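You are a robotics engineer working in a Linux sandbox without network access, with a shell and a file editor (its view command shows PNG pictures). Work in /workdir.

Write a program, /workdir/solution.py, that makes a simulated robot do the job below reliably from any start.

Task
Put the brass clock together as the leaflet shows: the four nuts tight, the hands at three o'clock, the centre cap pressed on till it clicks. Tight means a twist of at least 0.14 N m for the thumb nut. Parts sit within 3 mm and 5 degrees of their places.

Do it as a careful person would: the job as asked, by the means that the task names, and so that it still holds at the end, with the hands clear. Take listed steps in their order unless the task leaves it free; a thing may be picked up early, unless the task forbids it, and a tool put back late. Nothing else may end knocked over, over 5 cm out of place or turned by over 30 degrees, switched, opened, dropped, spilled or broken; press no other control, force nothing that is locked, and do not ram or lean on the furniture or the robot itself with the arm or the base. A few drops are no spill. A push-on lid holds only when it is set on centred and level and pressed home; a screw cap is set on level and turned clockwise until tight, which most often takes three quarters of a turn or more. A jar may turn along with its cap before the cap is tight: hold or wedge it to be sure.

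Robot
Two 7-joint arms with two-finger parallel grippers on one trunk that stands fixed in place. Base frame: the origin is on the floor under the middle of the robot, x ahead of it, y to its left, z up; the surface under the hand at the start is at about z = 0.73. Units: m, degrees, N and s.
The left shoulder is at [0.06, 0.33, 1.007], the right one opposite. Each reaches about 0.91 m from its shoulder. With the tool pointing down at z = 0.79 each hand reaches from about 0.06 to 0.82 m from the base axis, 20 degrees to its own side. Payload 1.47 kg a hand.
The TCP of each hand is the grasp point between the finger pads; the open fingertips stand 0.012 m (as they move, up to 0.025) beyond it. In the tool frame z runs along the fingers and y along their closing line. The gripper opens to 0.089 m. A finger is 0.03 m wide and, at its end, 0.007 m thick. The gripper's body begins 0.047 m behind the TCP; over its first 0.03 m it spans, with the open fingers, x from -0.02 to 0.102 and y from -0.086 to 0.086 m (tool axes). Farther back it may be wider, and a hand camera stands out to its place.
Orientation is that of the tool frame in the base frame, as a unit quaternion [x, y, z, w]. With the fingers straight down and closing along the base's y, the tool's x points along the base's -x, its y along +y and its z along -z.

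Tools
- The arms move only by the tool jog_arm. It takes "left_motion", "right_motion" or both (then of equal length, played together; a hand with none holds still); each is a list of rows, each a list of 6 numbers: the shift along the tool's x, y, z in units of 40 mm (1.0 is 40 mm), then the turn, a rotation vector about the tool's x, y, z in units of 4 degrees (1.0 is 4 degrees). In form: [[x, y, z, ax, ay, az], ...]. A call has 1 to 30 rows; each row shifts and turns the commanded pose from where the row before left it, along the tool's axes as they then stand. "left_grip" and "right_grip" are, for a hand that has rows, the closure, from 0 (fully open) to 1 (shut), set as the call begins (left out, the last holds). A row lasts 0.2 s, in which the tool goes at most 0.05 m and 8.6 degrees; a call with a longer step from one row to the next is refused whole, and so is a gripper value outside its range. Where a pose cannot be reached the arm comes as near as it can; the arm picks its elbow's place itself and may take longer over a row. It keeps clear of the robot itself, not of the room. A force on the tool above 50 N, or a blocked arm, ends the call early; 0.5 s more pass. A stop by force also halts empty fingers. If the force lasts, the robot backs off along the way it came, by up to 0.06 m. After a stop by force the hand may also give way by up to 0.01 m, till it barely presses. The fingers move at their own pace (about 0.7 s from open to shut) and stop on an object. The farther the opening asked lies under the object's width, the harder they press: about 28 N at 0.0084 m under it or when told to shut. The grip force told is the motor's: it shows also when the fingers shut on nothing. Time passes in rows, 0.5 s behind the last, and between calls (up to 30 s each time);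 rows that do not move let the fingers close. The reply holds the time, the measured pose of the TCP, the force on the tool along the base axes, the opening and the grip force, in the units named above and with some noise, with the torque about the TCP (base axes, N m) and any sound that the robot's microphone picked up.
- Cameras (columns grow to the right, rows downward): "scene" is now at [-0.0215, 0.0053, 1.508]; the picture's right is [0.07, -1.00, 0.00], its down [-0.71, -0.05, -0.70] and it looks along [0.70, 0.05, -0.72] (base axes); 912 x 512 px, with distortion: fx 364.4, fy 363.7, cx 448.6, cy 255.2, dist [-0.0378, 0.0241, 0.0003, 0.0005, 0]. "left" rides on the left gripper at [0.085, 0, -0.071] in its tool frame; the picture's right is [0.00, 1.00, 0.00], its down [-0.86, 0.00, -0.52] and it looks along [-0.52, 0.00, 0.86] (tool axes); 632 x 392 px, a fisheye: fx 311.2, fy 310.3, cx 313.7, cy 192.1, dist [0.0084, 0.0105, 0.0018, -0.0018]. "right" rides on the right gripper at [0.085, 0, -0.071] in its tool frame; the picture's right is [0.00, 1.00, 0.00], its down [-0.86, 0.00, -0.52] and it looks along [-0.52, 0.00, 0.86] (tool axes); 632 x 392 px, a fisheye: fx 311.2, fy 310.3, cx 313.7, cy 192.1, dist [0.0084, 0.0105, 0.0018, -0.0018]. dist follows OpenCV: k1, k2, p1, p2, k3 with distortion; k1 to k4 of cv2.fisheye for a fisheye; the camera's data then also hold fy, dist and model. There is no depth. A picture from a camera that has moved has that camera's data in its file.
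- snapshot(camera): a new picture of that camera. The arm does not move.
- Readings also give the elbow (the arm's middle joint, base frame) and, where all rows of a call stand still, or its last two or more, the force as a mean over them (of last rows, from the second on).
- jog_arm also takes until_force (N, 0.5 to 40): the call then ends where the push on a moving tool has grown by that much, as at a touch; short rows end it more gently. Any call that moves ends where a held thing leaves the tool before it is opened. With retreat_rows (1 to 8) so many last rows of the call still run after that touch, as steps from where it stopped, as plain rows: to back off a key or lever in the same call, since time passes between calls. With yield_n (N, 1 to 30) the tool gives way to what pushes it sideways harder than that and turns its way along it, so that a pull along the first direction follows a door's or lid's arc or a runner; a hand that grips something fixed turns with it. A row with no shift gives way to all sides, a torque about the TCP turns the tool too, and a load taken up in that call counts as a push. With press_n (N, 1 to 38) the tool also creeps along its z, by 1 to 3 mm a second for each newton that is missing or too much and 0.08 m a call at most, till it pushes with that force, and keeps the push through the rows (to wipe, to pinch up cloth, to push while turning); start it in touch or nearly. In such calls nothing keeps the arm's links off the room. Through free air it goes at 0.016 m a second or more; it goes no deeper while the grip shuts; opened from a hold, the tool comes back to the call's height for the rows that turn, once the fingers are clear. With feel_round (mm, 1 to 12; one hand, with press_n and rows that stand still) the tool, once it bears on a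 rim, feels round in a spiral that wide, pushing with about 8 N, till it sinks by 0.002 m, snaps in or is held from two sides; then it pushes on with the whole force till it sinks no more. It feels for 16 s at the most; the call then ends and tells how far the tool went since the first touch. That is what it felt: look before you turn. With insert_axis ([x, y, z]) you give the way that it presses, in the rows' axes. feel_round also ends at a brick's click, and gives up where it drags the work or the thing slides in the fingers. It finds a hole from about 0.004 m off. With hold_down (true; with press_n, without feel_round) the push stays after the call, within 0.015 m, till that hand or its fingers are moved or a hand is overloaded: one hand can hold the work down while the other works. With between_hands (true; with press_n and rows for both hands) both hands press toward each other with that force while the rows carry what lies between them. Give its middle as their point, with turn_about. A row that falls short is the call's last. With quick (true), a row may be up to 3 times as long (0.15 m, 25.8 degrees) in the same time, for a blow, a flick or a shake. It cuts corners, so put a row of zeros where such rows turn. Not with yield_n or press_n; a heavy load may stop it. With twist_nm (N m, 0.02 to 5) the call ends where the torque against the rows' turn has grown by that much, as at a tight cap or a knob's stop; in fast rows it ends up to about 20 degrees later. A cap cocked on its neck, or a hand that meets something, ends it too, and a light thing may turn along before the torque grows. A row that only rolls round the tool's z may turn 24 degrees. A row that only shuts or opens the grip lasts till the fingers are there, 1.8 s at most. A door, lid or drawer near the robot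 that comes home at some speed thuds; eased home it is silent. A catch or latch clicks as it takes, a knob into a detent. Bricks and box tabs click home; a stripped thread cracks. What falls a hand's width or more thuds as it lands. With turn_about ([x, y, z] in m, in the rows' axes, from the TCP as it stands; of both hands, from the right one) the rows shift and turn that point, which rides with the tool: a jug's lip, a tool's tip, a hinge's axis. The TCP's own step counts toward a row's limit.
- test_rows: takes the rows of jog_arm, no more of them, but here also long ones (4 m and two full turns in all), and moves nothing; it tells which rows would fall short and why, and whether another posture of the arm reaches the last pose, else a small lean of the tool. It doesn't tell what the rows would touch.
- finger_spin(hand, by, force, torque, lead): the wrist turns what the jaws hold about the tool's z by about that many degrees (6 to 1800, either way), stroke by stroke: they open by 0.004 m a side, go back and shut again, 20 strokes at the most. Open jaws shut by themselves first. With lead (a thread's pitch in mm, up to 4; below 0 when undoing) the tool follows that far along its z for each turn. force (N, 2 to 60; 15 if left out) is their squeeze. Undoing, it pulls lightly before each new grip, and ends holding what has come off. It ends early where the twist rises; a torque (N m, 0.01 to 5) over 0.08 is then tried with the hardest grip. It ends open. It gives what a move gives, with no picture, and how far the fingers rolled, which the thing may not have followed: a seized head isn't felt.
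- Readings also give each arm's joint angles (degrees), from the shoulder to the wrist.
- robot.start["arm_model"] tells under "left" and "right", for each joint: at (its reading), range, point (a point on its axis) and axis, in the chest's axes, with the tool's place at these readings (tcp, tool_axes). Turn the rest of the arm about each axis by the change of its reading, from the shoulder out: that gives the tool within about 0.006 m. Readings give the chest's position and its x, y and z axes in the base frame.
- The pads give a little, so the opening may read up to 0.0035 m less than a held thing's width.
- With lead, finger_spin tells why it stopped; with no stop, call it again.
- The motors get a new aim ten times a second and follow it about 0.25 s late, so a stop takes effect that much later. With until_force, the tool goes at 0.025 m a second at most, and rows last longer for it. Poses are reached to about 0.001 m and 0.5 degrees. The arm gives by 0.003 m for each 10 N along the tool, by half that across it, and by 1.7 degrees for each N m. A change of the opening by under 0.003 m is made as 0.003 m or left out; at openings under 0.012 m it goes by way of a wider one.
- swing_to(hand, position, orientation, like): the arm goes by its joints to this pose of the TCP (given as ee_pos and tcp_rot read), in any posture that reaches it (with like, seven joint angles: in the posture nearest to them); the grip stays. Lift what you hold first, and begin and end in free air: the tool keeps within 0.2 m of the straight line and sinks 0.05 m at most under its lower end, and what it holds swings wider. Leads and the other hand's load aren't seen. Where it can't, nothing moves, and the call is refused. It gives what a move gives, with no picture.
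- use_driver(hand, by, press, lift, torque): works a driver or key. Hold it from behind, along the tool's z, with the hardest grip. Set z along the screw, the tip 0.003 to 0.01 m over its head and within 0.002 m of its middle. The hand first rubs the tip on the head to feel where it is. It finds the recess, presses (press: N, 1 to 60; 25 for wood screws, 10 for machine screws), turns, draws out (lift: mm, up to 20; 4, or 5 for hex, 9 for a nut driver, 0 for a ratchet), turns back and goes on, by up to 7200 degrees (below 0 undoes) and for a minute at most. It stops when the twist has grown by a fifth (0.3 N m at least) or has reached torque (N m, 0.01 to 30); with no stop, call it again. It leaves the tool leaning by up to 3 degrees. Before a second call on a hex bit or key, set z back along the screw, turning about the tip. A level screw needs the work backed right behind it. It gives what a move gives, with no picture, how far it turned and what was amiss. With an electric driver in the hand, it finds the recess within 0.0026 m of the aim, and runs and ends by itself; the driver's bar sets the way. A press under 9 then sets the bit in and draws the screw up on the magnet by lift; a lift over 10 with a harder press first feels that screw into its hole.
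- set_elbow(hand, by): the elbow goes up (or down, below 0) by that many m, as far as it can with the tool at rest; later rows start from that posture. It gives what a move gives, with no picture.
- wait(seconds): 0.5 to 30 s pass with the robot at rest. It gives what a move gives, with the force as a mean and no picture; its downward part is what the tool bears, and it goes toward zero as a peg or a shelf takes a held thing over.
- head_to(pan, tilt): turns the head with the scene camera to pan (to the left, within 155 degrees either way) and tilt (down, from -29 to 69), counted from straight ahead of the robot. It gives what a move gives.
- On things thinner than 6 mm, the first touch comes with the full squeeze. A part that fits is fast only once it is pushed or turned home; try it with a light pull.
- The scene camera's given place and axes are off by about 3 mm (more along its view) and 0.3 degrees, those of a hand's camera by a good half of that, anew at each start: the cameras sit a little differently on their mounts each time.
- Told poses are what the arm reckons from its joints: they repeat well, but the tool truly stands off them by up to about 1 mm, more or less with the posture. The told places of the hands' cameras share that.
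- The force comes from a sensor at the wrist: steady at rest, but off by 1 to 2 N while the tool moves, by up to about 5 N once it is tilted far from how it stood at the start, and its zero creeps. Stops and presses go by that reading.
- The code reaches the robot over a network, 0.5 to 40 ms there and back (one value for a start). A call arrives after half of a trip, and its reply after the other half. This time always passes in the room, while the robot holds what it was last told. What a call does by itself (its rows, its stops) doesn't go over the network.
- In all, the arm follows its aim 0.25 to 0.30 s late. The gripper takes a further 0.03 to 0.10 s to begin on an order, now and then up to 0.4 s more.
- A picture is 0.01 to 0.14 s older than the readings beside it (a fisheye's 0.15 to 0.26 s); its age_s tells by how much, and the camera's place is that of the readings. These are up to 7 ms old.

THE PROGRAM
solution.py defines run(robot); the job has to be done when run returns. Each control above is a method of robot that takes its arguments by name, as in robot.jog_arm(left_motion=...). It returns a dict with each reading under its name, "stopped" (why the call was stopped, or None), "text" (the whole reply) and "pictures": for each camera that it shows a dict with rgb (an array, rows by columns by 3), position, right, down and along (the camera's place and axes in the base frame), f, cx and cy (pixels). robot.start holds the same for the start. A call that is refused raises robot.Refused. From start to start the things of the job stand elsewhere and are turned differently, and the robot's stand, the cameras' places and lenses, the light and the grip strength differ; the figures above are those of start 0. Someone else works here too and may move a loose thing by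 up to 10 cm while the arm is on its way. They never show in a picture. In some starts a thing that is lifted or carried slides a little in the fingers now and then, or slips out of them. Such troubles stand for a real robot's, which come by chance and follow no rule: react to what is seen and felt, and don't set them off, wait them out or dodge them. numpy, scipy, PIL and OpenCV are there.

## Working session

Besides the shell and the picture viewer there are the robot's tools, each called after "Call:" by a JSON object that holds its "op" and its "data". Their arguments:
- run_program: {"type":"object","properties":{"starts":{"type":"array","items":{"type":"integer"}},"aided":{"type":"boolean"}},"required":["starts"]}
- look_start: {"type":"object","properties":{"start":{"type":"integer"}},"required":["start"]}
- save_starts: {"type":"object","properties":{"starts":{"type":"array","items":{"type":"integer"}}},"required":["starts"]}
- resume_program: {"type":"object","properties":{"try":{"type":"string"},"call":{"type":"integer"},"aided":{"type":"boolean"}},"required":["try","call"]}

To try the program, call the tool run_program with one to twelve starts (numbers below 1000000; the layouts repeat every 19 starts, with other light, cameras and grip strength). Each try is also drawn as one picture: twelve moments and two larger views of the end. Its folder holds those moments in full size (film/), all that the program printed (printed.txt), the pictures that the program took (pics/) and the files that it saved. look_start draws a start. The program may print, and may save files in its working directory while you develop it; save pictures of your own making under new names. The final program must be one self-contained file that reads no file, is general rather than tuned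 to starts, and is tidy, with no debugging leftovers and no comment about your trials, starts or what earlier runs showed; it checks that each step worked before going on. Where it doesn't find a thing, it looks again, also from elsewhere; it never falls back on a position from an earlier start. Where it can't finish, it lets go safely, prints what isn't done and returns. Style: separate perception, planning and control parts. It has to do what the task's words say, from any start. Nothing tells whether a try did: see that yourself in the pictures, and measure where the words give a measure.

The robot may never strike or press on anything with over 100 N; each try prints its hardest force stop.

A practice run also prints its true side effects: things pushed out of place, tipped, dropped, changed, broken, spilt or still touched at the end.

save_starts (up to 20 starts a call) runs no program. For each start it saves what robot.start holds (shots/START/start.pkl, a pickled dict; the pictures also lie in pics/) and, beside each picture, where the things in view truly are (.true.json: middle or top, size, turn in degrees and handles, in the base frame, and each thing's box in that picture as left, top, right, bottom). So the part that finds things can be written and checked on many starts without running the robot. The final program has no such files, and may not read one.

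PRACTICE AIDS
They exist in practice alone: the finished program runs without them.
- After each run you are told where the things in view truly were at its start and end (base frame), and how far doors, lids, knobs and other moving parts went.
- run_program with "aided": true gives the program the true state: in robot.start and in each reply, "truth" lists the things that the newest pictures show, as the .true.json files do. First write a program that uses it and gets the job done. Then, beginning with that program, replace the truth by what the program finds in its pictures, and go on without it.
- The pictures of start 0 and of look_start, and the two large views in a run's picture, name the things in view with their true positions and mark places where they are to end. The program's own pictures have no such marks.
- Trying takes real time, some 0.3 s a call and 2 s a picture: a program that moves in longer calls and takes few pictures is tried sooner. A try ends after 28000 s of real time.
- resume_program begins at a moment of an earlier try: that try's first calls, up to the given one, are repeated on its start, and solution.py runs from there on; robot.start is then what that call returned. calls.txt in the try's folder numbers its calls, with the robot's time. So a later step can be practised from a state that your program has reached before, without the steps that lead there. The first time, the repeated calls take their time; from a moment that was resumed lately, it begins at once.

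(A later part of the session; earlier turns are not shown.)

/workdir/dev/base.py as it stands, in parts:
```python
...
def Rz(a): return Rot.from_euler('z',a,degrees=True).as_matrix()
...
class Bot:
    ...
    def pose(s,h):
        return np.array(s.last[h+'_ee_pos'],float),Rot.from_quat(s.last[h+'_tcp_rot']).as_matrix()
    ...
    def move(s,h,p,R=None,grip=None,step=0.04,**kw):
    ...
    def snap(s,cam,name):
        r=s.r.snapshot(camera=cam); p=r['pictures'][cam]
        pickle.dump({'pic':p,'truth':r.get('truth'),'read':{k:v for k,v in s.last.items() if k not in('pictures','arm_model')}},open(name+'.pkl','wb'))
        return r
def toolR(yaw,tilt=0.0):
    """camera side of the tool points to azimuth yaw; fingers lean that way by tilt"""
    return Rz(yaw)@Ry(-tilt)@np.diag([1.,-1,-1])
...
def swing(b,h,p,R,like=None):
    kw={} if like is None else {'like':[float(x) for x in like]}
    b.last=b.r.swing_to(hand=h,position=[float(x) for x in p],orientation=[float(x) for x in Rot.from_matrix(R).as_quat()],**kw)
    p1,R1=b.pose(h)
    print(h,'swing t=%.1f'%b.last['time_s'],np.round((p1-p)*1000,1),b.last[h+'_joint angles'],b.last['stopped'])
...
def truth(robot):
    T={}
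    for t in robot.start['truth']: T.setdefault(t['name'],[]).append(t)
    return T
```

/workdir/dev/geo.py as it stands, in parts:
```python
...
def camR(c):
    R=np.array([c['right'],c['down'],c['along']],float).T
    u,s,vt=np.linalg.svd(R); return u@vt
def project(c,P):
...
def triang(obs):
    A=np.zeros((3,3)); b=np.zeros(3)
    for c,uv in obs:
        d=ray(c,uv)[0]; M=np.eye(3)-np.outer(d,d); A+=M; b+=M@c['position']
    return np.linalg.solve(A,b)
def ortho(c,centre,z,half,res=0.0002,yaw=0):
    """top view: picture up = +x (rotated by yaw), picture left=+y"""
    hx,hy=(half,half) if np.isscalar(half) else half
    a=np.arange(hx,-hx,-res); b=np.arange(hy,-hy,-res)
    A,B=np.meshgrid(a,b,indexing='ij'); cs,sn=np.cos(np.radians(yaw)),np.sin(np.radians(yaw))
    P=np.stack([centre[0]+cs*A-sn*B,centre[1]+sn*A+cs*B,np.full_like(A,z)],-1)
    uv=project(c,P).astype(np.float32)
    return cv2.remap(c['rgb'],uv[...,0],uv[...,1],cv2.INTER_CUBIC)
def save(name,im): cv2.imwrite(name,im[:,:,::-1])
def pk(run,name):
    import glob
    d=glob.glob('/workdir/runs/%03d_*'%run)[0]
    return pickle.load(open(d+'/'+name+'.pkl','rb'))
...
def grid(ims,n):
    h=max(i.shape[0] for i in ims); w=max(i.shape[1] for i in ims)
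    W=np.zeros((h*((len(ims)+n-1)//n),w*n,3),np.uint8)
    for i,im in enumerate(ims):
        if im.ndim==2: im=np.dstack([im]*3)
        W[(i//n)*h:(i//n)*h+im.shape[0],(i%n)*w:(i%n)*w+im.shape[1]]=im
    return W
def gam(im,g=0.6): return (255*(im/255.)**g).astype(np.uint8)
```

View /workdir/pics/a.png

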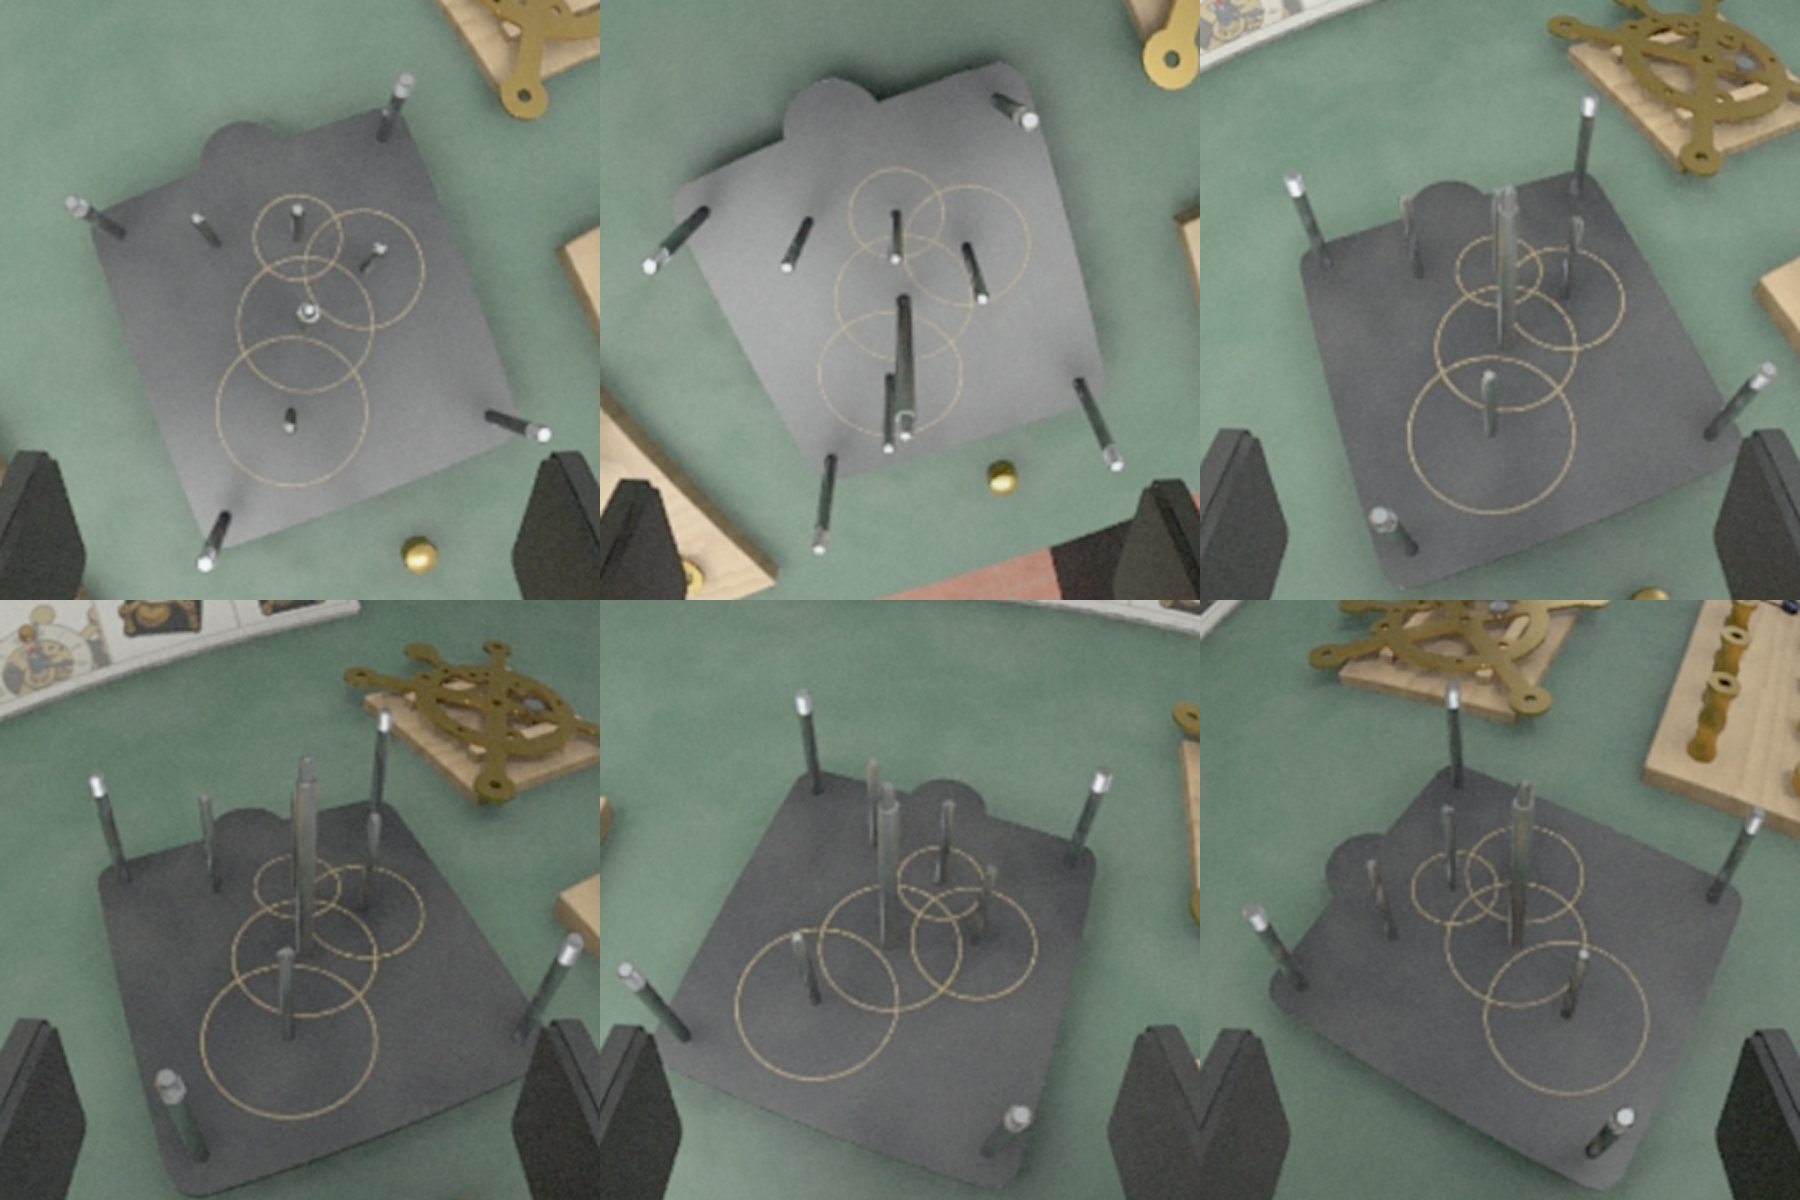

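View /workdir/pics/b.png

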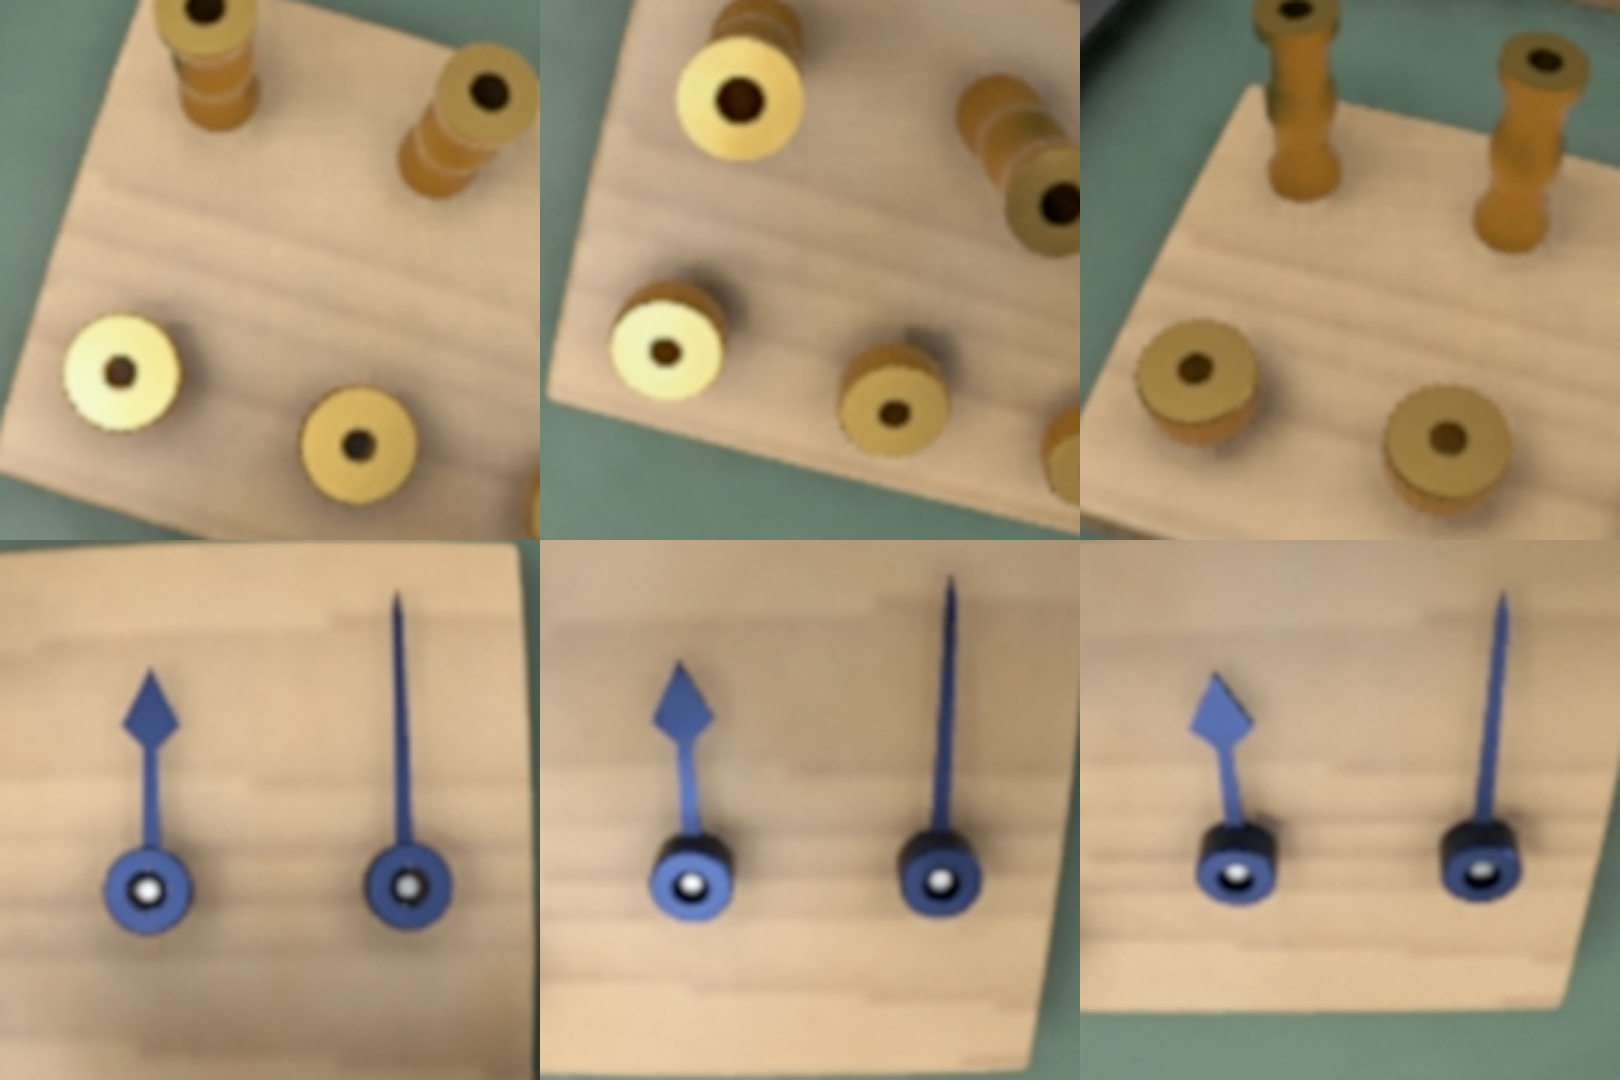

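View /workdir/pics/c.png

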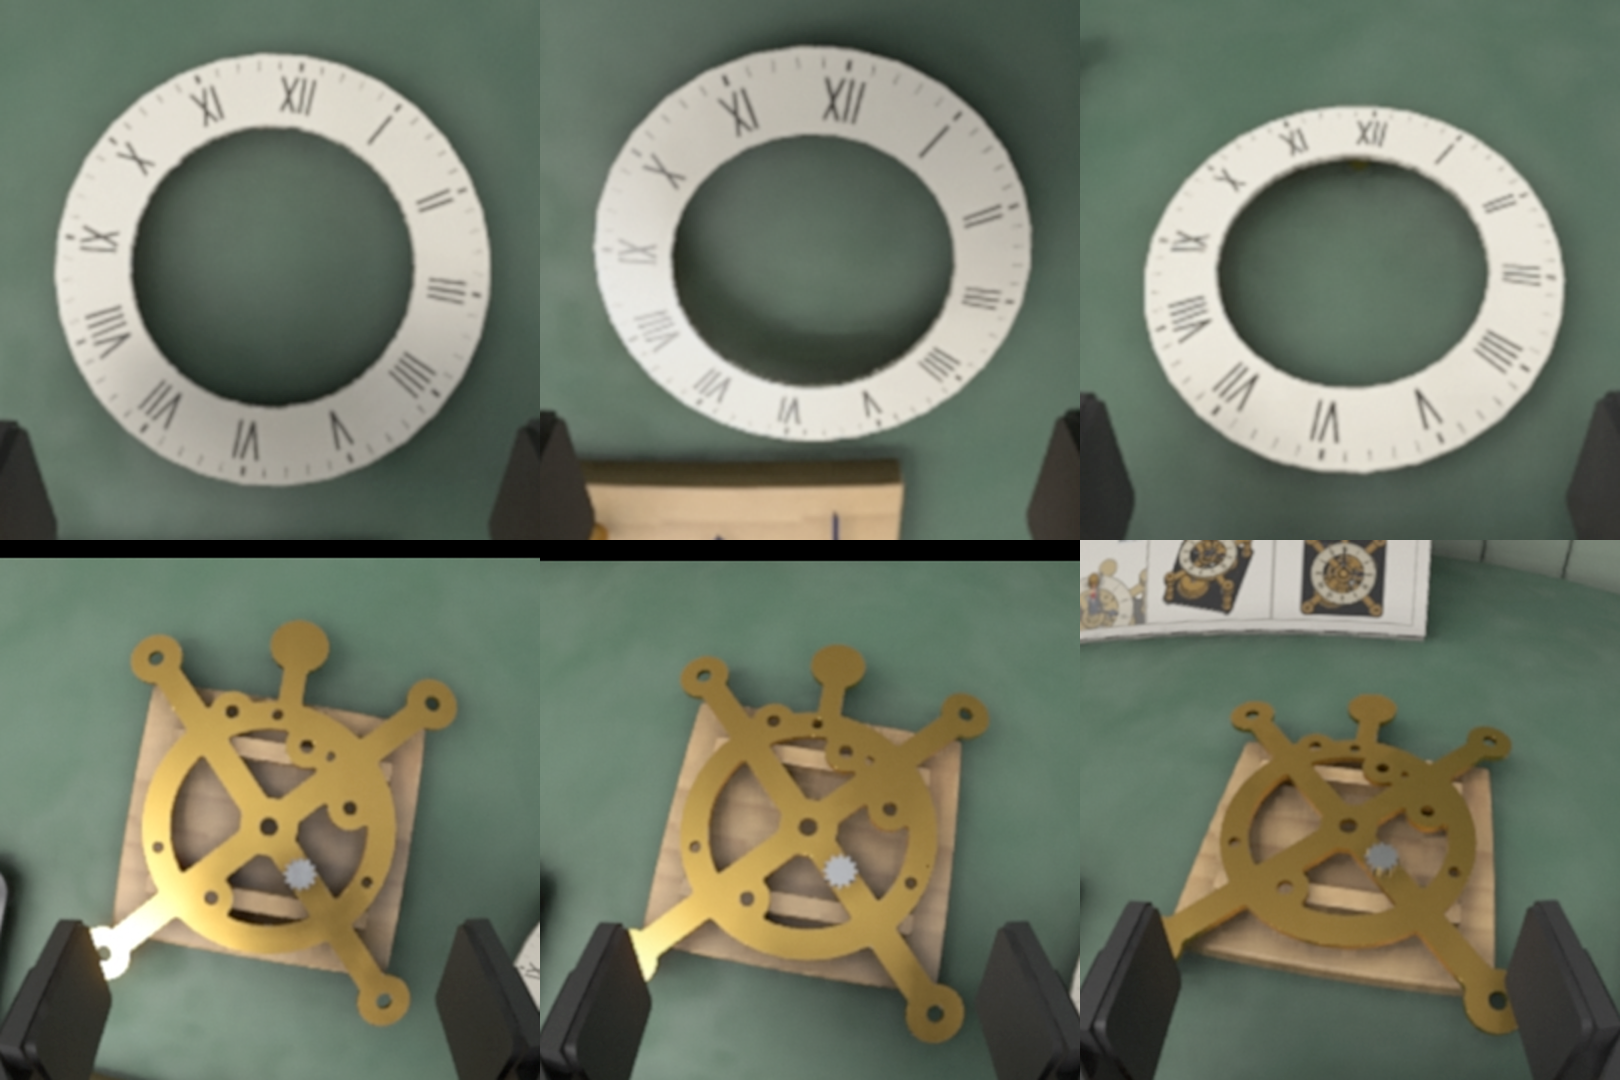

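```bash
cd /workdir; cat > dev/v.py <<'EOF'
import sys; sys.path.insert(0,'dev')
from geo import *
from scipy.optimize import least_squares
# clicked points in the 2x crops of back_0,1,4,5,6,7
views=(0,1,4,5,6,7)
pts={'FL':[(76,205),(50,266),(94,180),(96,777),(203,695),(54,912)],
'FR':[(406,82),(430,121),(390,101),(384,714),(502,775),(254,686)],
'NL':[(205,564),(219,548),(182,515),(168,1078),(27,971),(426,1116)],
'NR':[(544,434),(516,465),(567,370),(573,941),(420,1115),(557,817)],
'anch':[(197,217),(187,267),(205,199),(205,797),(272,763),(172,863)],
'esc':[(297,209),(295,259),None,None,(348,803),(247,809)],
'med':[(380,248),(382,299),(377,219),(374,816),(392,869),None],
'bar':[(289,427),(288,448),(289,375),(285,952),(197,937),(383,955)],
'ctr':[(309,310),(306,433),(309,189),(307,761),(287,786),(326,785)]}
cs=[pk(3,'back_%d'%i)['pic'] for i in views]
P0=np.array([0.701,0.041,0.765])
def uv(k,p):
    u,v=np.round(project(cs[k],P0)); return np.array([u-150+(p[0]+.5)/2-.5,v-150+(p[1]%600+.5)/2-.5])
obs={n:[(k,uv(k,p)) for k,p in enumerate(L) if p] for n,L in pts.items()}
X0=np.array([triang([(cs[k],p) for k,p in obs[n]]) for n in obs])
def adj(c,x):
    R=camR(c); R2=R@Rot.from_rotvec(x[3:6]).as_matrix(); d=dict(c); d['position']=c['position']+R@x[:3]; d['right'],d['down'],d['along']=R2.T; return d
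def f(x):
    cc=[adj(c,x[:6]) for c in cs]; X=x[6:].reshape(-1,3)
    return np.concatenate([project(cc[k],X[i])-p for i,n in enumerate(obs) for k,p in obs[n]]+[x[:3]/0.002*.5,x[3:6]/0.003*.5])
r=least_squares(f,np.r_[np.zeros(6),X0.ravel()],loss='soft_l1')
print(r.x[:3]*1000,np.degrees(r.x[3:6]),np.sqrt(np.mean(r.fun**2)))
X=r.x[6:].reshape(-1,3); a=np.arctan2(*( (X[0]+X[1]-X[2]-X[3])[[1,0]])); print(np.degrees(a),X[8])
Rm=Rot.from_euler('z',-a).as_matrix()
for n,x in zip(obs,X): print(n,np.round((Rm@(x-X[8]*[1,1,0]))*1000,1))
cc=[adj(c,r.x[:6]) for c in cs]
ims=[gam(ortho(cc[k],X[8],z,0.09,0.0003,np.degrees(a)),0.6) for z in (0.738,0.742) for k in (0,1,2)]
save('pics/a.png',grid(ims,3))
pickle.dump((r.x[:6],X,a),open('dev/cal9.pkl','wb'))
EOF
python3 dev/v.py
```

```text
[-0.99231763 -0.04785394  0.22941737] [ 0.14576632  0.2112884  -0.38638026] 0.6626505068154104
-3.6966193204970685 [0.69362417 0.04310178 0.83396039]
FL [ 61.   57.4 801.1]
FR [ 61.4 -57.9 800.9]
NL [-61.8  57.5 802.5]
NR [-61.9 -57.9 801.7]
anch [ 42.8  21.7 794. ]
esc [ 33.7  -9.2 794.3]
med [ 12.6 -30.  794.3]
bar [-30.8  17.5 794. ]
ctr [  0.   0. 834.]
```

```bash
cd /workdir; cat > dev/e3.py <<'EOF'
def run(robot):
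    b=Bot(robot); T=truth(robot)
    C=lambda n,i=0:np.array(T[n][i]['centre'])
    swing(b,'left',[0.5,0.3,1.0],toolR(0,20),[0,0,0,100,0,60,0])
    R=toolR(-30,0); p=np.array([0.57,0.12,0.80])
    b.move('left',p,R)
    def show(r,tag):
        b.last=r; q,Q=b.pose('left'); print(tag,r['time_s'],np.round((q-p)*1000,1),np.round(np.degrees(Rot.from_matrix(Q@R.T).as_rotvec()),1),r['left_force'],r['left_grip_width'],r['left_gripper_force'],r['stopped'])
    show(robot.wait(seconds=0.5),'wait');show(robot.wait(seconds=1),'wait')
    for i in range(2): show(robot.jog_arm(left_motion=[[0]*6]),'zero')
    for i in range(4): show(robot.jog_arm(left_motion=[[0.005,0,0,0,0,0]]),'0.2mm')
    for i in range(2): show(robot.jog_arm(left_motion=[[0,0.025,0,0,0,0]]),'1mm')
    show(robot.jog_arm(left_motion=[[0,-0.5,0,0,0,0]]),'20mm')
    show(robot.jog_arm(left_motion=[[0,0.5,0,0,0,0]]),'20mm')
    show(robot.wait(seconds=0.5),'wait')
    for g in (0,0.5,0.65,0.75,0.82,0.88,1.0):
        show(robot.jog_arm(left_motion=[[0]*6],left_grip=g),'grip %g'%g)
        b.snap('left','grip_%d'%(g*100))
        b.move('left',[0.57,0.12,0.765],R)
        r=robot.jog_arm(left_motion=[[0,0,0.05,0,0,0]]*20,until_force=3); show(r,'touch'); print(r['left_ee_pos'])
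        show(robot.wait(seconds=0.5),'wait'); print(b.last['left_ee_pos'])
        b.move('left',p,R)
    print(r['text'])
    # drag
    yaw=T['clock back plate'][0]['yaw']+90; c=C('clock back plate')+Rz(yaw)@[-0.0075,0,0]
    s=c+Rz(yaw)@[-0.0617,0.0577,0]
    b.move('left',[0.57,0.12,0.88],R,grip=0.6)
    b.move('left',[s[0],s[1],0.88],R)
    b.move('left',[s[0],s[1],0.79],R,until_force=5)
    show(robot.jog_arm(left_motion=[[0]*6],left_grip=1),'grip')
    for i in range(1,8):
        b.move('left',[s[0]-0.01*i,s[1],0.79],R,step=0.003,until_force=25)
        if b.last['stopped']: break
    show(robot.jog_arm(left_motion=[[0]*6],left_grip=0.6),'open')
    q,_=b.pose('left'); b.move('left',q+[0,0,0.12])
EOF
cat dev/base.py dev/e3.py > solution.py
```

```text
(no output)
```

Call:
{"op": "run_program", "data": {"starts": [3], "aided": true}}

```text
start 3: the program ran to its end; ended at 79 s after 70 calls; force stops 0; side effects: none; picture: runs/004_start3/film.png
truly, at the start (base frame, m): clock back plate middle [0.757, 0.065, 0.783], turned -99.0 degrees; spring barrel middle [0.711, 0.409, 0.767], turned -93.0 degrees; escape wheel middle [0.613, 0.324, 0.767], turned -93.0 degrees; clock anchor middle [0.618, 0.411, 0.767], turned -93.0 degrees; large clock wheel middle [0.706, 0.314, 0.767], turned -93.0 degrees; medium clock wheel middle [0.701, 0.229, 0.767], turned -93.0 degrees; hour wheel middle [0.609, 0.245, 0.752], turned -93.0 degrees; clock pillar middle [0.632, -0.123, 0.767], turned -93.0 degrees; clock pillar middle [0.63, -0.168, 0.767], turned -93.0 degrees; clock pillar middle [0.627, -0.213, 0.767], turned -93.0 degrees; clock pillar middle [0.625, -0.258, 0.767], turned -93.0 degrees; hour hand middle [0.602, -0.306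, 0.748], turned -93.0 degrees; minute hand middle [0.606, -0.347, 0.748], turned -93.0 degrees; clock front plate middle [0.756, -0.14, 0.752], turned -91.0 degrees; clock dial middle [0.801, -0.341, 0.739], turned -109.0 degrees; thumb nut middle [0.574, -0.12, 0.75], turned -93.0 degrees
truly, at the end (base frame, m): clock back plate middle [0.706, 0.086, 0.783], turned -82.0 degrees; spring barrel middle [0.711, 0.409, 0.767], turned -93.0 degrees; escape wheel middle [0.613, 0.324, 0.767], turned -93.0 degrees; clock anchor middle [0.618, 0.411, 0.767], turned -93.0 degrees; large clock wheel middle [0.706, 0.314, 0.767], turned -93.0 degrees; medium clock wheel middle [0.701, 0.229, 0.767], turned -93.0 degrees; hour wheel middle [0.609, 0.245, 0.752], turned -93.0 degrees; clock pillar middle [0.632, -0.123, 0.767], turned -93.0 degrees; clock pillar middle [0.63, -0.168, 0.767], turned -93.0 degrees; clock pillar middle [0.627, -0.213, 0.767], turned -93.0 degrees; clock pillar middle [0.625, -0.258, 0.767], turned -93.0 degrees; hour hand middle [0.602, -0.306, 0.748], turned -93.0 degrees; minute hand middle [0.606, -0.347, 0.748], turned -93.0 degrees; clock front plate middle [0.756, -0.14, 0.752], turned -91.0 degrees; clock dial middle [0.801, -0.341, 0.739], turned -109.0 degrees; thumb nut middle [0.574, -0.12, 0.75], turned -93.0 degrees
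.5553, -0.3211, 0.9829]
right_tcp_rot: [0.0, 1.0, 0.0, 0.001]
right_force: [-0.4, 0.4, 0.3]
right_wrist_torque: [-0.06, -0.08, 0.0]
right_grip_width: 0.0887
right_gripper_force: 0.0
right_joint angles: [106.9, -38.5, -87.2, 106.7, -39.4, 78.6, -150.4]
right_elbow: [0.1621, -0.4869, 1.238]
left joints allow a turn about the tool's z of: [200.0, -220.0]
chest position: [-0.0001, -0.0, 1.0069]
chest axes: [[1.0, 0.0, 0.0], [0.0, 1.0, 0.0], [0.0, 0.0, 1.0]]
head pan, tilt: [1.6, 46.8]
stopped in row 7 (left hand): the force on the tool changed by as much as was asked; the commanded pose now lies on the row's line, as far along as the tool got
left t=60.8 to [0.57 0.12 0.88] err mm [0.  0.1 0.5] deg [-0.4 -0.2 -0.5] F [-0.2, 0.1, 0.0] w 0.036 q [29.5, 20.4, -8.1, 105.5, 3.9, 54.0, -10.8]
left t=62.2 to [0.6977 0.1328 0.88  ] err mm [ 0.1  0.9 -0.1] deg [0.  0.1 0.1] F [-0.2, 0.0, 0.8] w 0.036 q [21.8, 45.2, -7.6, 65.9, 5.7, 69.3, -15.6]
left t=66.4 to [0.6977 0.1328 0.79  ] err mm [ 0.4 -0.8  0.1] deg [ 0.1 -0.   0.1] F [-0.3, 0.0, 0.7] w 0.036 q [21.6, 51.0, -6.7, 71.0, 6.0, 58.4, -15.7]
grip 67.5 [127.9  12.1 -10.1] [ 0.1 -0.   0.1] [-0.5, 0.5, 0.3] 0.0056 27.6 None
left t=68.9 to [0.6877 0.1328 0.79  ] err mm [ 1.6 -0.  -0.1] deg [-0.1 -0.2  0.1] F [3.4, -0.3, 0.2] w 0.0056 q [22.0, 48.8, -6.7, 75.1, 6.0, 56.3, -15.6]
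left t=70.2 to [0.6777 0.1328 0.79  ] err mm [-0.2  0.2 -0.2] deg [-0.1 -0.2  0.1] F [2.7, -0.6, 0.3] w 0.0056 q [22.6, 46.3, -6.7, 79.5, 5.9, 54.3, -15.4]
left t=71.6 to [0.6677 0.1328 0.79  ] err mm [-0.9 -0.  -0.3] deg [-0.1  0.1  0.1] F [2.0, -0.4, 0.4] w 0.0056 q [22.9, 44.5, -6.6, 82.6, 5.9, 53.4, -15.3]
left t=72.9 to [0.6577 0.1328 0.79  ] err mm [-0.2  0.3  0. ] deg [-0.1  0.1  0.1] F [2.1, 0.0, 0.0] w 0.0056 q [23.3, 42.7, -6.6, 85.7, 5.8, 52.1, -15.1]
left t=74.3 to [0.6477 0.1328 0.79  ] err mm [ 0.  -0.3 -0.3] deg [ 0.4  0.  -0.4] F [2.7, -0.6, 0.4] w 0.0056 q [25.2, 41.1, -8.2, 88.7, 6.6, 50.9, -15.6]
left t=75.7 to [0.6377 0.1328 0.79  ] err mm [-0.6 -0.5 -0.2] deg [0.3 0.1 0.2] F [1.3, -1.0, -1.2] w 0.0056 q [25.7, 39.2, -8.3, 91.9, 6.6, 49.6, -14.8]
left t=77.0 to [0.6277 0.1328 0.79  ] err mm [0.3 0.7 0. ] deg [-0.2 -0.2  0.2] F [2.3, -0.3, -1.0] w 0.0056 q [25.8, 37.4, -8.1, 95.0, 6.8, 47.9, -15.0]
open 78.0 [58.  13.5 -9.1] [-0.3 -0.1  0.2] [-0.1, 0.3, 0.2] 0.036 0.0 None
left t=79.1 to [0.628  0.1335 0.9109] err mm [-0.7  0.7  0. ] deg [ 0.1 -0.1  0. ] F [-0.3, 0.2, 0.1] w 0.036 q [25.8, 28.0, -8.6, 88.9, 4.7, 63.3, -13.7]
```

```bash
cd /workdir; cut -c1-170 runs/004*/printed.txt | grep -v "^right\|^chest\|^head" | grep -v "to \[0.57"
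```

```text
left swing t=4.0 [-0.3  0.4 -0.3] [24.7, -21.7, -18.9, 138.5, -13.1, 42.7, 13.8] None
wait 7.0 [ 0.4 -0.3  0.1] [-0.1  0.4  0.1] [-0.3, 0.1, 0.3] 0.0887 0.1 None
wait 8.5 [ 0.4 -0.3  0.1] [-0.1  0.4  0.1] [-0.2, 0.2, 0.2] 0.0887 0.1 None
zero 9.3 [ 0.4 -0.3  0.1] [-0.1  0.4  0.1] [-0.2, 0.1, 0.2] 0.0887 0.0 None
zero 10.0 [ 0.4 -0.3  0.1] [-0.1  0.4  0.1] [-0.2, -0.2, 0.2] 0.0887 0.1 None
0.2mm 10.8 [ 0.4 -0.3  0.1] [-0.1  0.4  0.1] [-0.3, 0.1, 0.4] 0.0887 0.1 None
0.2mm 11.6 [ 0.4 -0.3  0.1] [-0.1  0.4  0.1] [-0.3, 0.2, 0.3] 0.0887 0.1 None
0.2mm 12.3 [ 1.4 -1.   0.2] [-0.1  0.4  0.1] [-0.3, 0.1, 0.2] 0.0887 0.1 None
0.2mm 13.1 [ 1.5 -1.   0.4] [-0.   0.4  0.1] [-0.5, -0.2, 0.2] 0.0887 0.1 None
1mm 13.8 [ 0.2 -2.1  0.4] [-0.   0.4  0.1] [0.0, 0.4, 0.2] 0.0887 0.0 None
1mm 14.6 [ 0.3 -2.   0.4] [-0.1  0.4  0.1] [-0.1, 0.3, 0.1] 0.0887 0.0 None
20mm 15.5 [10.6 14.5  0.3] [-0.   0.4  0.1] [-0.1, 0.1, 0.3] 0.0887 0.1 None
20mm 16.4 [-0.1 -2.5  0.2] [-0.1  0.4  0.1] [-0.1, -0.1, -0.2] 0.0887 0.2 None
wait 17.4 [ 0.1 -2.2  0.2] [-0.1  0.4  0.1] [-0.1, -0.1, 0.0] 0.0887 0.0 None
grip 0 18.2 [ 0.1 -2.1  0.2] [-0.   0.4  0.1] [-0.1, -0.1, -0.2] 0.0887 0.1 None
touch 22.5 [  0.3  -1.  -57.5] [-0.  -0.1  0.1] [-0.1, 0.0, 1.0] 0.0887 0.2 stopped in row 14 (left hand): the force on the tool changed by as much as was asked; the comm
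[0.5703, 0.119, 0.7425]
wait 23.5 [  0.3  -0.9 -57.5] [-0.  -0.1  0.1] [0.1, 0.2, 0.5] 0.0887 0.0 None
[0.5703, 0.1191, 0.7425]
grip 0.5 25.6 [-0.8  0.   0.1] [-0.1 -0.2  0.1] [-0.2, 0.0, 0.3] 0.0445 0.1 None
touch 28.6 [  0.5  -0.1 -46.1] [-0.2  0.1  0.1] [-0.2, -0.1, 0.5] 0.0445 0.0 stopped in row 7 (left hand): the force on the tool changed by as much as was asked; the comm
[0.5705, 0.1199, 0.7539]
wait 29.6 [  0.6  -0.1 -46.1] [-0.2  0.1  0.1] [0.0, -0.1, 0.3] 0.0445 0.0 None
[0.5706, 0.1199, 0.7539]
grip 0.65 31.6 [ 0.4  0.3 -0.4] [ 0.3 -0.1 -0.3] [-0.3, 0.0, 0.1] 0.0311 0.0 None
touch 34.3 [ -0.6  -0.7 -45.1] [-0.1  0.1  0.2] [0.1, -0.1, 0.6] 0.0311 0.1 stopped in row 7 (left hand): the force on the tool changed by as much as was asked; the comma
[0.5694, 0.1193, 0.7549]
wait 35.3 [ -0.6  -0.6 -45.1] [-0.1  0.1  0.2] [0.0, 0.2, 0.3] 0.0311 0.1 None
[0.5694, 0.1194, 0.7549]
grip 0.75 37.4 [0.4 0.9 0.7] [-0.1  0.1 -0.3] [-0.3, 0.1, 0.0] 0.0223 0.1 None
touch 40.1 [ -0.2  -0.4 -44.8] [ 0.1 -0.1  0.2] [0.0, 0.1, 0.7] 0.0223 0.0 stopped in row 7 (left hand): the force on the tool changed by as much as was asked; the comman
[0.5698, 0.1196, 0.7552]
wait 41.1 [ -0.3  -0.4 -44.8] [ 0.1 -0.1  0.2] [-0.1, 0.0, 0.5] 0.0223 0.0 None
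[0.5697, 0.1196, 0.7552]
grip 0.82 43.0 [-0.1 -0.1  0.2] [ 0.1 -0.1  0.2] [-0.2, 0.2, 0.1] 0.0164 0.0 None
touch 45.7 [ -0.1   0.  -44.6] [-0.1  0.1 -0.3] [-0.1, 0.1, 0.3] 0.0164 0.0 stopped in row 7 (left hand): the force on the tool changed by as much as was asked; the comma
[0.5699, 0.12, 0.7554]
wait 46.8 [  0.    0.  -44.6] [-0.1  0.1 -0.3] [0.0, 0.1, 0.2] 0.0164 0.0 None
[0.57, 0.12, 0.7554]
grip 0.88 48.7 [0.2 0.1 0.1] [-0.1  0.   0.2] [-0.4, 0.4, 0.1] 0.0104 0.0 None
touch 51.6 [ -0.1  -0.1 -44.6] [-0.1 -0.1 -0.3] [0.2, 0.1, 1.0] 0.0104 0.0 stopped in row 7 (left hand): the force on the tool changed by as much as was asked; the comman
[0.5699, 0.1199, 0.7554]
wait 52.6 [ -0.1   0.  -44.6] [-0.1 -0.1 -0.3] [0.2, 0.3, 0.7] 0.0104 0.0 None
[0.5699, 0.12, 0.7554]
grip 1 54.7 [ 0.3  0.1 -0.1] [0.1 0.1 0.1] [-0.2, 0.1, 0.0] 0.0 20.5 None
touch 57.7 [  0.2  -0.5 -45.5] [0.1 0.1 0.1] [-0.3, 0.0, 0.7] 0.0 20.6 stopped in row 7 (left hand): the force on the tool changed by as much as was asked; the commanded 
[0.5702, 0.1195, 0.7545]
wait 58.7 [  0.2  -0.5 -45.5] [0.1 0.1 0.1] [-0.2, 0.1, 0.3] 0.0 20.8 None
[0.5702, 0.1195, 0.7545]
time_s: 57.7
left_ee_pos: [0.5702, 0.1195, 0.7545]
left_tcp_rot: [0.966, -0.258, -0.001, -0.001]
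left_force: [-0.3, 0.0, 0.7]
left_wrist_torque: [0.02, -0.02, 0.0]
left_grip_width: 0.0
left_gripper_force: 20.6
left_joint angles: [29.3, 33.4, -7.3, 108.8, 6.4, 38.2, -11.8]
left_elbow: [0.2421, 0.2351, 1.2233]
left joints allow a turn about the tool's z of: [200.0, -220.0]
stopped in row 7 (left hand): the force on the tool changed by as much as was asked; the commanded pose now lies on the row's line, as far along as the tool got
left t=62.2 to [0.6977 0.1328 0.88  ] err mm [ 0.1  0.9 -0.1] deg [0.  0.1 0.1] F [-0.2, 0.0, 0.8] w 0.036 q [21.8, 45.2, -7.6, 65.9, 5.7, 69.3, -15.6]
left t=66.4 to [0.6977 0.1328 0.79  ] err mm [ 0.4 -0.8  0.1] deg [ 0.1 -0.   0.1] F [-0.3, 0.0, 0.7] w 0.036 q [21.6, 51.0, -6.7, 71.0, 6.0, 58.4, -15.7]
grip 67.5 [127.9  12.1 -10.1] [ 0.1 -0.   0.1] [-0.5, 0.5, 0.3] 0.0056 27.6 None
left t=68.9 to [0.6877 0.1328 0.79  ] err mm [ 1.6 -0.  -0.1] deg [-0.1 -0.2  0.1] F [3.4, -0.3, 0.2] w 0.0056 q [22.0, 48.8, -6.7, 75.1, 6.0, 56.3, -15.6]
left t=70.2 to [0.6777 0.1328 0.79  ] err mm [-0.2  0.2 -0.2] deg [-0.1 -0.2  0.1] F [2.7, -0.6, 0.3] w 0.0056 q [22.6, 46.3, -6.7, 79.5, 5.9, 54.3, -15.4]
left t=71.6 to [0.6677 0.1328 0.79  ] err mm [-0.9 -0.  -0.3] deg [-0.1  0.1  0.1] F [2.0, -0.4, 0.4] w 0.0056 q [22.9, 44.5, -6.6, 82.6, 5.9, 53.4, -15.3]
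left t=72.9 to [0.6577 0.1328 0.79  ] err mm [-0.2  0.3  0. ] deg [-0.1  0.1  0.1] F [2.1, 0.0, 0.0] w 0.0056 q [23.3, 42.7, -6.6, 85.7, 5.8, 52.1, -15.1]
left t=74.3 to [0.6477 0.1328 0.79  ] err mm [ 0.  -0.3 -0.3] deg [ 0.4  0.  -0.4] F [2.7, -0.6, 0.4] w 0.0056 q [25.2, 41.1, -8.2, 88.7, 6.6, 50.9, -15.6]
left t=75.7 to [0.6377 0.1328 0.79  ] err mm [-0.6 -0.5 -0.2] deg [0.3 0.1 0.2] F [1.3, -1.0, -1.2] w 0.0056 q [25.7, 39.2, -8.3, 91.9, 6.6, 49.6, -14.8]
left t=77.0 to [0.6277 0.1328 0.79  ] err mm [0.3 0.7 0. ] deg [-0.2 -0.2  0.2] F [2.3, -0.3, -1.0] w 0.0056 q [25.8, 37.4, -8.1, 95.0, 6.8, 47.9, -15.0]
open 78.0 [58.  13.5 -9.1] [-0.3 -0.1  0.2] [-0.1, 0.3, 0.2] 0.036 0.0 None
left t=79.1 to [0.628  0.1335 0.9109] err mm [-0.7  0.7  0. ] deg [ 0.1 -0.1  0. ] F [-0.3, 0.2, 0.1] w 0.036 q [25.8, 28.0, -8.6, 88.9, 4.7, 63.3, -13.7]
```

```bash
cd /workdir; cat > dev/e4.py <<'EOF'
def run(robot):
    b=Bot(robot)
    R=toolR(0,0); p=np.array([0.60,0.10,0.84])
    swing(b,'left',p,R,[20,30,0,100,0,60,0])
    cmd=p.copy(); log=[]
    def go(d,n=1,tag='',**kw):
        nonlocal cmd
        d=np.array(d)/1000.; cmd=cmd+d
        r=robot.jog_arm(left_motion=[list(R.T@d/n/0.04)+[0,0,0]]*n,**kw); b.last=r
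        q,Q=b.pose('left'); print(tag,np.round((cmd-p)*1000,1),'err',np.round((q-cmd)*1000,1),np.round(np.degrees(Rot.from_matrix(Q@R.T).as_rotvec()),1),r['left_joint angles'],r['time_s'])
    go([0,0,0])
    for i in range(14): go([0.25,0,0],tag='x')
    for i in range(14): go([0,0.25,0],tag='y')
    for i in range(14): go([0,0,-0.25],tag='z')
    for i in range(5): go([0,0,5],tag='up'); go([0,0,-5],tag='dn')
    for i in range(3): go([0,0,5],5,tag='up5'); go([0,0,-5],5,tag='dn5')
    for i in range(3): go([0,0,5],5,tag='upF',until_force=3); go([0,0,-5],5,tag='dnF',until_force=3)
EOF
cat dev/base.py dev/e4.py > solution.py
```

```text
(no output)
```

Call:
{"op": "run_program", "data": {"starts": [3]}}

```text
start 3: the program ran to its end; ended at 63 s after 66 calls; force stops 0; side effects: none; picture: runs/005_start3/film.png
truly, at the start (base frame, m): clock back plate middle [0.757, 0.065, 0.783], turned -99.0 degrees; spring barrel middle [0.711, 0.409, 0.767], turned -93.0 degrees; escape wheel middle [0.613, 0.324, 0.767], turned -93.0 degrees; clock anchor middle [0.618, 0.411, 0.767], turned -93.0 degrees; large clock wheel middle [0.706, 0.314, 0.767], turned -93.0 degrees; medium clock wheel middle [0.701, 0.229, 0.767], turned -93.0 degrees; hour wheel middle [0.609, 0.245, 0.752], turned -93.0 degrees; clock pillar middle [0.632, -0.123, 0.767], turned -93.0 degrees; clock pillar middle [0.63, -0.168, 0.767], turned -93.0 degrees; clock pillar middle [0.627, -0.213, 0.767], turned -93.0 degrees; clock pillar middle [0.625, -0.258, 0.767], turned -93.0 degrees; hour hand middle [0.602, -0.306, 0.748], turned -93.0 degrees; minute hand middle [0.606, -0.347, 0.748], turned -93.0 degrees; clock front plate middle [0.756, -0.14, 0.752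], turned -91.0 degrees; clock dial middle [0.801, -0.341, 0.739], turned -109.0 degrees; thumb nut middle [0.574, -0.12, 0.75], turned -93.0 degrees
truly, at the end (base frame, m): clock back plate middle [0.757, 0.065, 0.783], turned -99.0 degrees; spring barrel middle [0.711, 0.409, 0.767], turned -93.0 degrees; escape wheel middle [0.613, 0.324, 0.767], turned -93.0 degrees; clock anchor middle [0.618, 0.411, 0.767], turned -93.0 degrees; large clock wheel middle [0.706, 0.314, 0.767], turned -93.0 degrees; medium clock wheel middle [0.701, 0.229, 0.767], turned -93.0 degrees; hour wheel middle [0.609, 0.245, 0.752], turned -93.0 degrees; clock pillar middle [0.632, -0.123, 0.767], turned -93.0 degrees; clock pillar middle [0.63, -0.168, 0.767], turned -93.0 degrees; clock pillar middle [0.627, -0.213, 0.767], turned -93.0 degrees; clock pillar middle [0.625, -0.258, 0.767], turned -93.0 degrees; hour hand middle [0.602, -0.306, 0.748], turned -93.0 degrees; minute hand middle [0.606, -0.347, 0.748], turned -93.0 degrees; clock front plate middle [0.756, -0.14, 0.752], turned -91.0 degrees; clock dial middle [0.801, -0.341, 0.739], turned -109.0 degrees; thumb nut middle [0.574, -0.12, 0.75], turned -93.0 degrees
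r [-0.6 -0.5  1. ] [ 0.2 -0.2  0. ] [34.5, 31.2, -13.9, 97.2, 8.7, 52.5, 17.2] 35.9
z [ 3.5  3.5 -3.5] err [-0.8 -0.3  0.4] [ 0.2 -0.2  0. ] [34.5, 31.3, -13.9, 97.3, 8.7, 52.4, 17.2] 36.6
up [3.5 3.5 1.5] err [-0.8 -0.5  0.4] [ 0.2 -0.2  0. ] [34.5, 30.8, -14.0, 97.1, 8.6, 53.0, 17.3] 37.4
dn [ 3.5  3.5 -3.5] err [-0.3 -0.3  0.9] [ 0.2 -0.3  0. ] [34.5, 31.2, -13.9, 97.3, 8.7, 52.4, 17.2] 38.1
up [3.5 3.5 1.5] err [-0.5 -1.   0.8] [ 0.2 -0.2  0. ] [34.5, 30.9, -13.9, 96.9, 8.5, 53.1, 17.4] 38.9
dn [ 3.5  3.5 -3.5] err [-0.4 -0.9  0.9] [ 0.2 -0.2  0. ] [34.4, 31.3, -13.8, 97.2, 8.6, 52.5, 17.3] 39.7
up [3.5 3.5 1.5] err [-0.9 -0.7  0.4] [ 0.2 -0.2  0. ] [34.5, 30.8, -13.8, 97.1, 8.5, 53.0, 17.4] 40.4
dn [ 3.5  3.5 -3.5] err [-0.5 -0.8  0.9] [ 0.2 -0.2  0. ] [34.4, 31.3, -13.7, 97.2, 8.6, 52.4, 17.3] 41.2
up [3.5 3.5 1.5] err [-0.7 -0.6  1. ] [ 0.2 -0.2  0. ] [34.4, 30.8, -13.8, 97.1, 8.5, 53.1, 17.4] 41.9
dn [ 3.5  3.5 -3.5] err [-0.7 -0.5  1. ] [ 0.2 -0.2  0. ] [34.3, 31.2, -13.7, 97.2, 8.6, 52.4, 17.3] 42.7
up [3.5 3.5 1.5] err [-1.  -0.4  0.9] [ 0.2 -0.2  0. ] [34.4, 30.7, -13.8, 97.1, 8.4, 53.1, 17.4] 43.5
dn [ 3.5  3.5 -3.5] err [-0.8 -0.6  0.3] [ 0.2 -0.2  0. ] [34.3, 31.3, -13.6, 97.3, 8.5, 52.4, 17.3] 44.2
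up5 [3.5 3.5 1.5] err [-0.9 -0.5  0.8] [ 0.2 -0.2  0. ] [34.3, 30.7, -13.7, 97.1, 8.4, 53.0, 17.4] 45.8
dn5 [ 3.5  3.5 -3.5] err [-0.5 -0.4  1.1] [ 0.2 -0.2  0. ] [34.2, 31.2, -13.6, 97.2, 8.5, 52.4, 17.3] 47.3
up5 [3.5 3.5 1.5] err [-1.  -0.2  1.3] [ 0.2 -0.2  0. ] [34.3, 30.7, -13.6, 97.1, 8.3, 53.1, 17.4] 48.9
dn5 [ 3.5  3.5 -3.5] err [-0.5 -0.5  0.3] [ 0.2 -0.2  0. ] [34.2, 31.3, -13.5, 97.2, 8.5, 52.4, 17.4] 50.4
up5 [3.5 3.5 1.5] err [-0.8 -0.2  0.9] [ 0.2 -0.2  0. ] [34.2, 30.7, -13.6, 97.1, 8.3, 53.0, 17.5] 52.0
dn5 [ 3.5  3.5 -3.5] err [-0.6 -0.3  1. ] [ 0.2 -0.2  0. ] [34.1, 31.2, -13.5, 97.2, 8.4, 52.5, 17.4] 53.5
upF [3.5 3.5 1.5] err [-1.  -1.5  0.4] [ 0.2 -0.2  0. ] [34.2, 30.8, -13.5, 97.0, 8.3, 53.0, 17.6] 55.1
dnF [ 3.5  3.5 -3.5] err [-0.5 -0.6  0.6] [ 0.2 -0.2  0. ] [34.1, 31.2, -13.4, 97.2, 8.4, 52.4, 17.4] 56.7
upF [3.5 3.5 1.5] err [-1.1 -0.6  0.4] [ 0.2 -0.2  0. ] [34.1, 30.7, -13.5, 97.1, 8.2, 53.0, 17.5] 58.2
dnF [ 3.5  3.5 -3.5] err [-0.7 -0.8  1.1] [ 0.2 -0.2  0. ] [34.1, 31.2, -13.4, 97.2, 8.4, 52.5, 17.5] 59.8
upF [3.5 3.5 1.5] err [-1.1 -0.7  0.6] [ 0.2 -0.2  0. ] [34.1, 30.7, -13.4, 97.2, 8.2, 53.0, 17.5] 61.3
dnF [ 3.5  3.5 -3.5] err [-0.6 -0.7  0.7] [ 0.2 -0.2  0. ] [34.0, 31.2, -13.3, 97.3, 8.3, 52.4, 17.5] 62.9
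```

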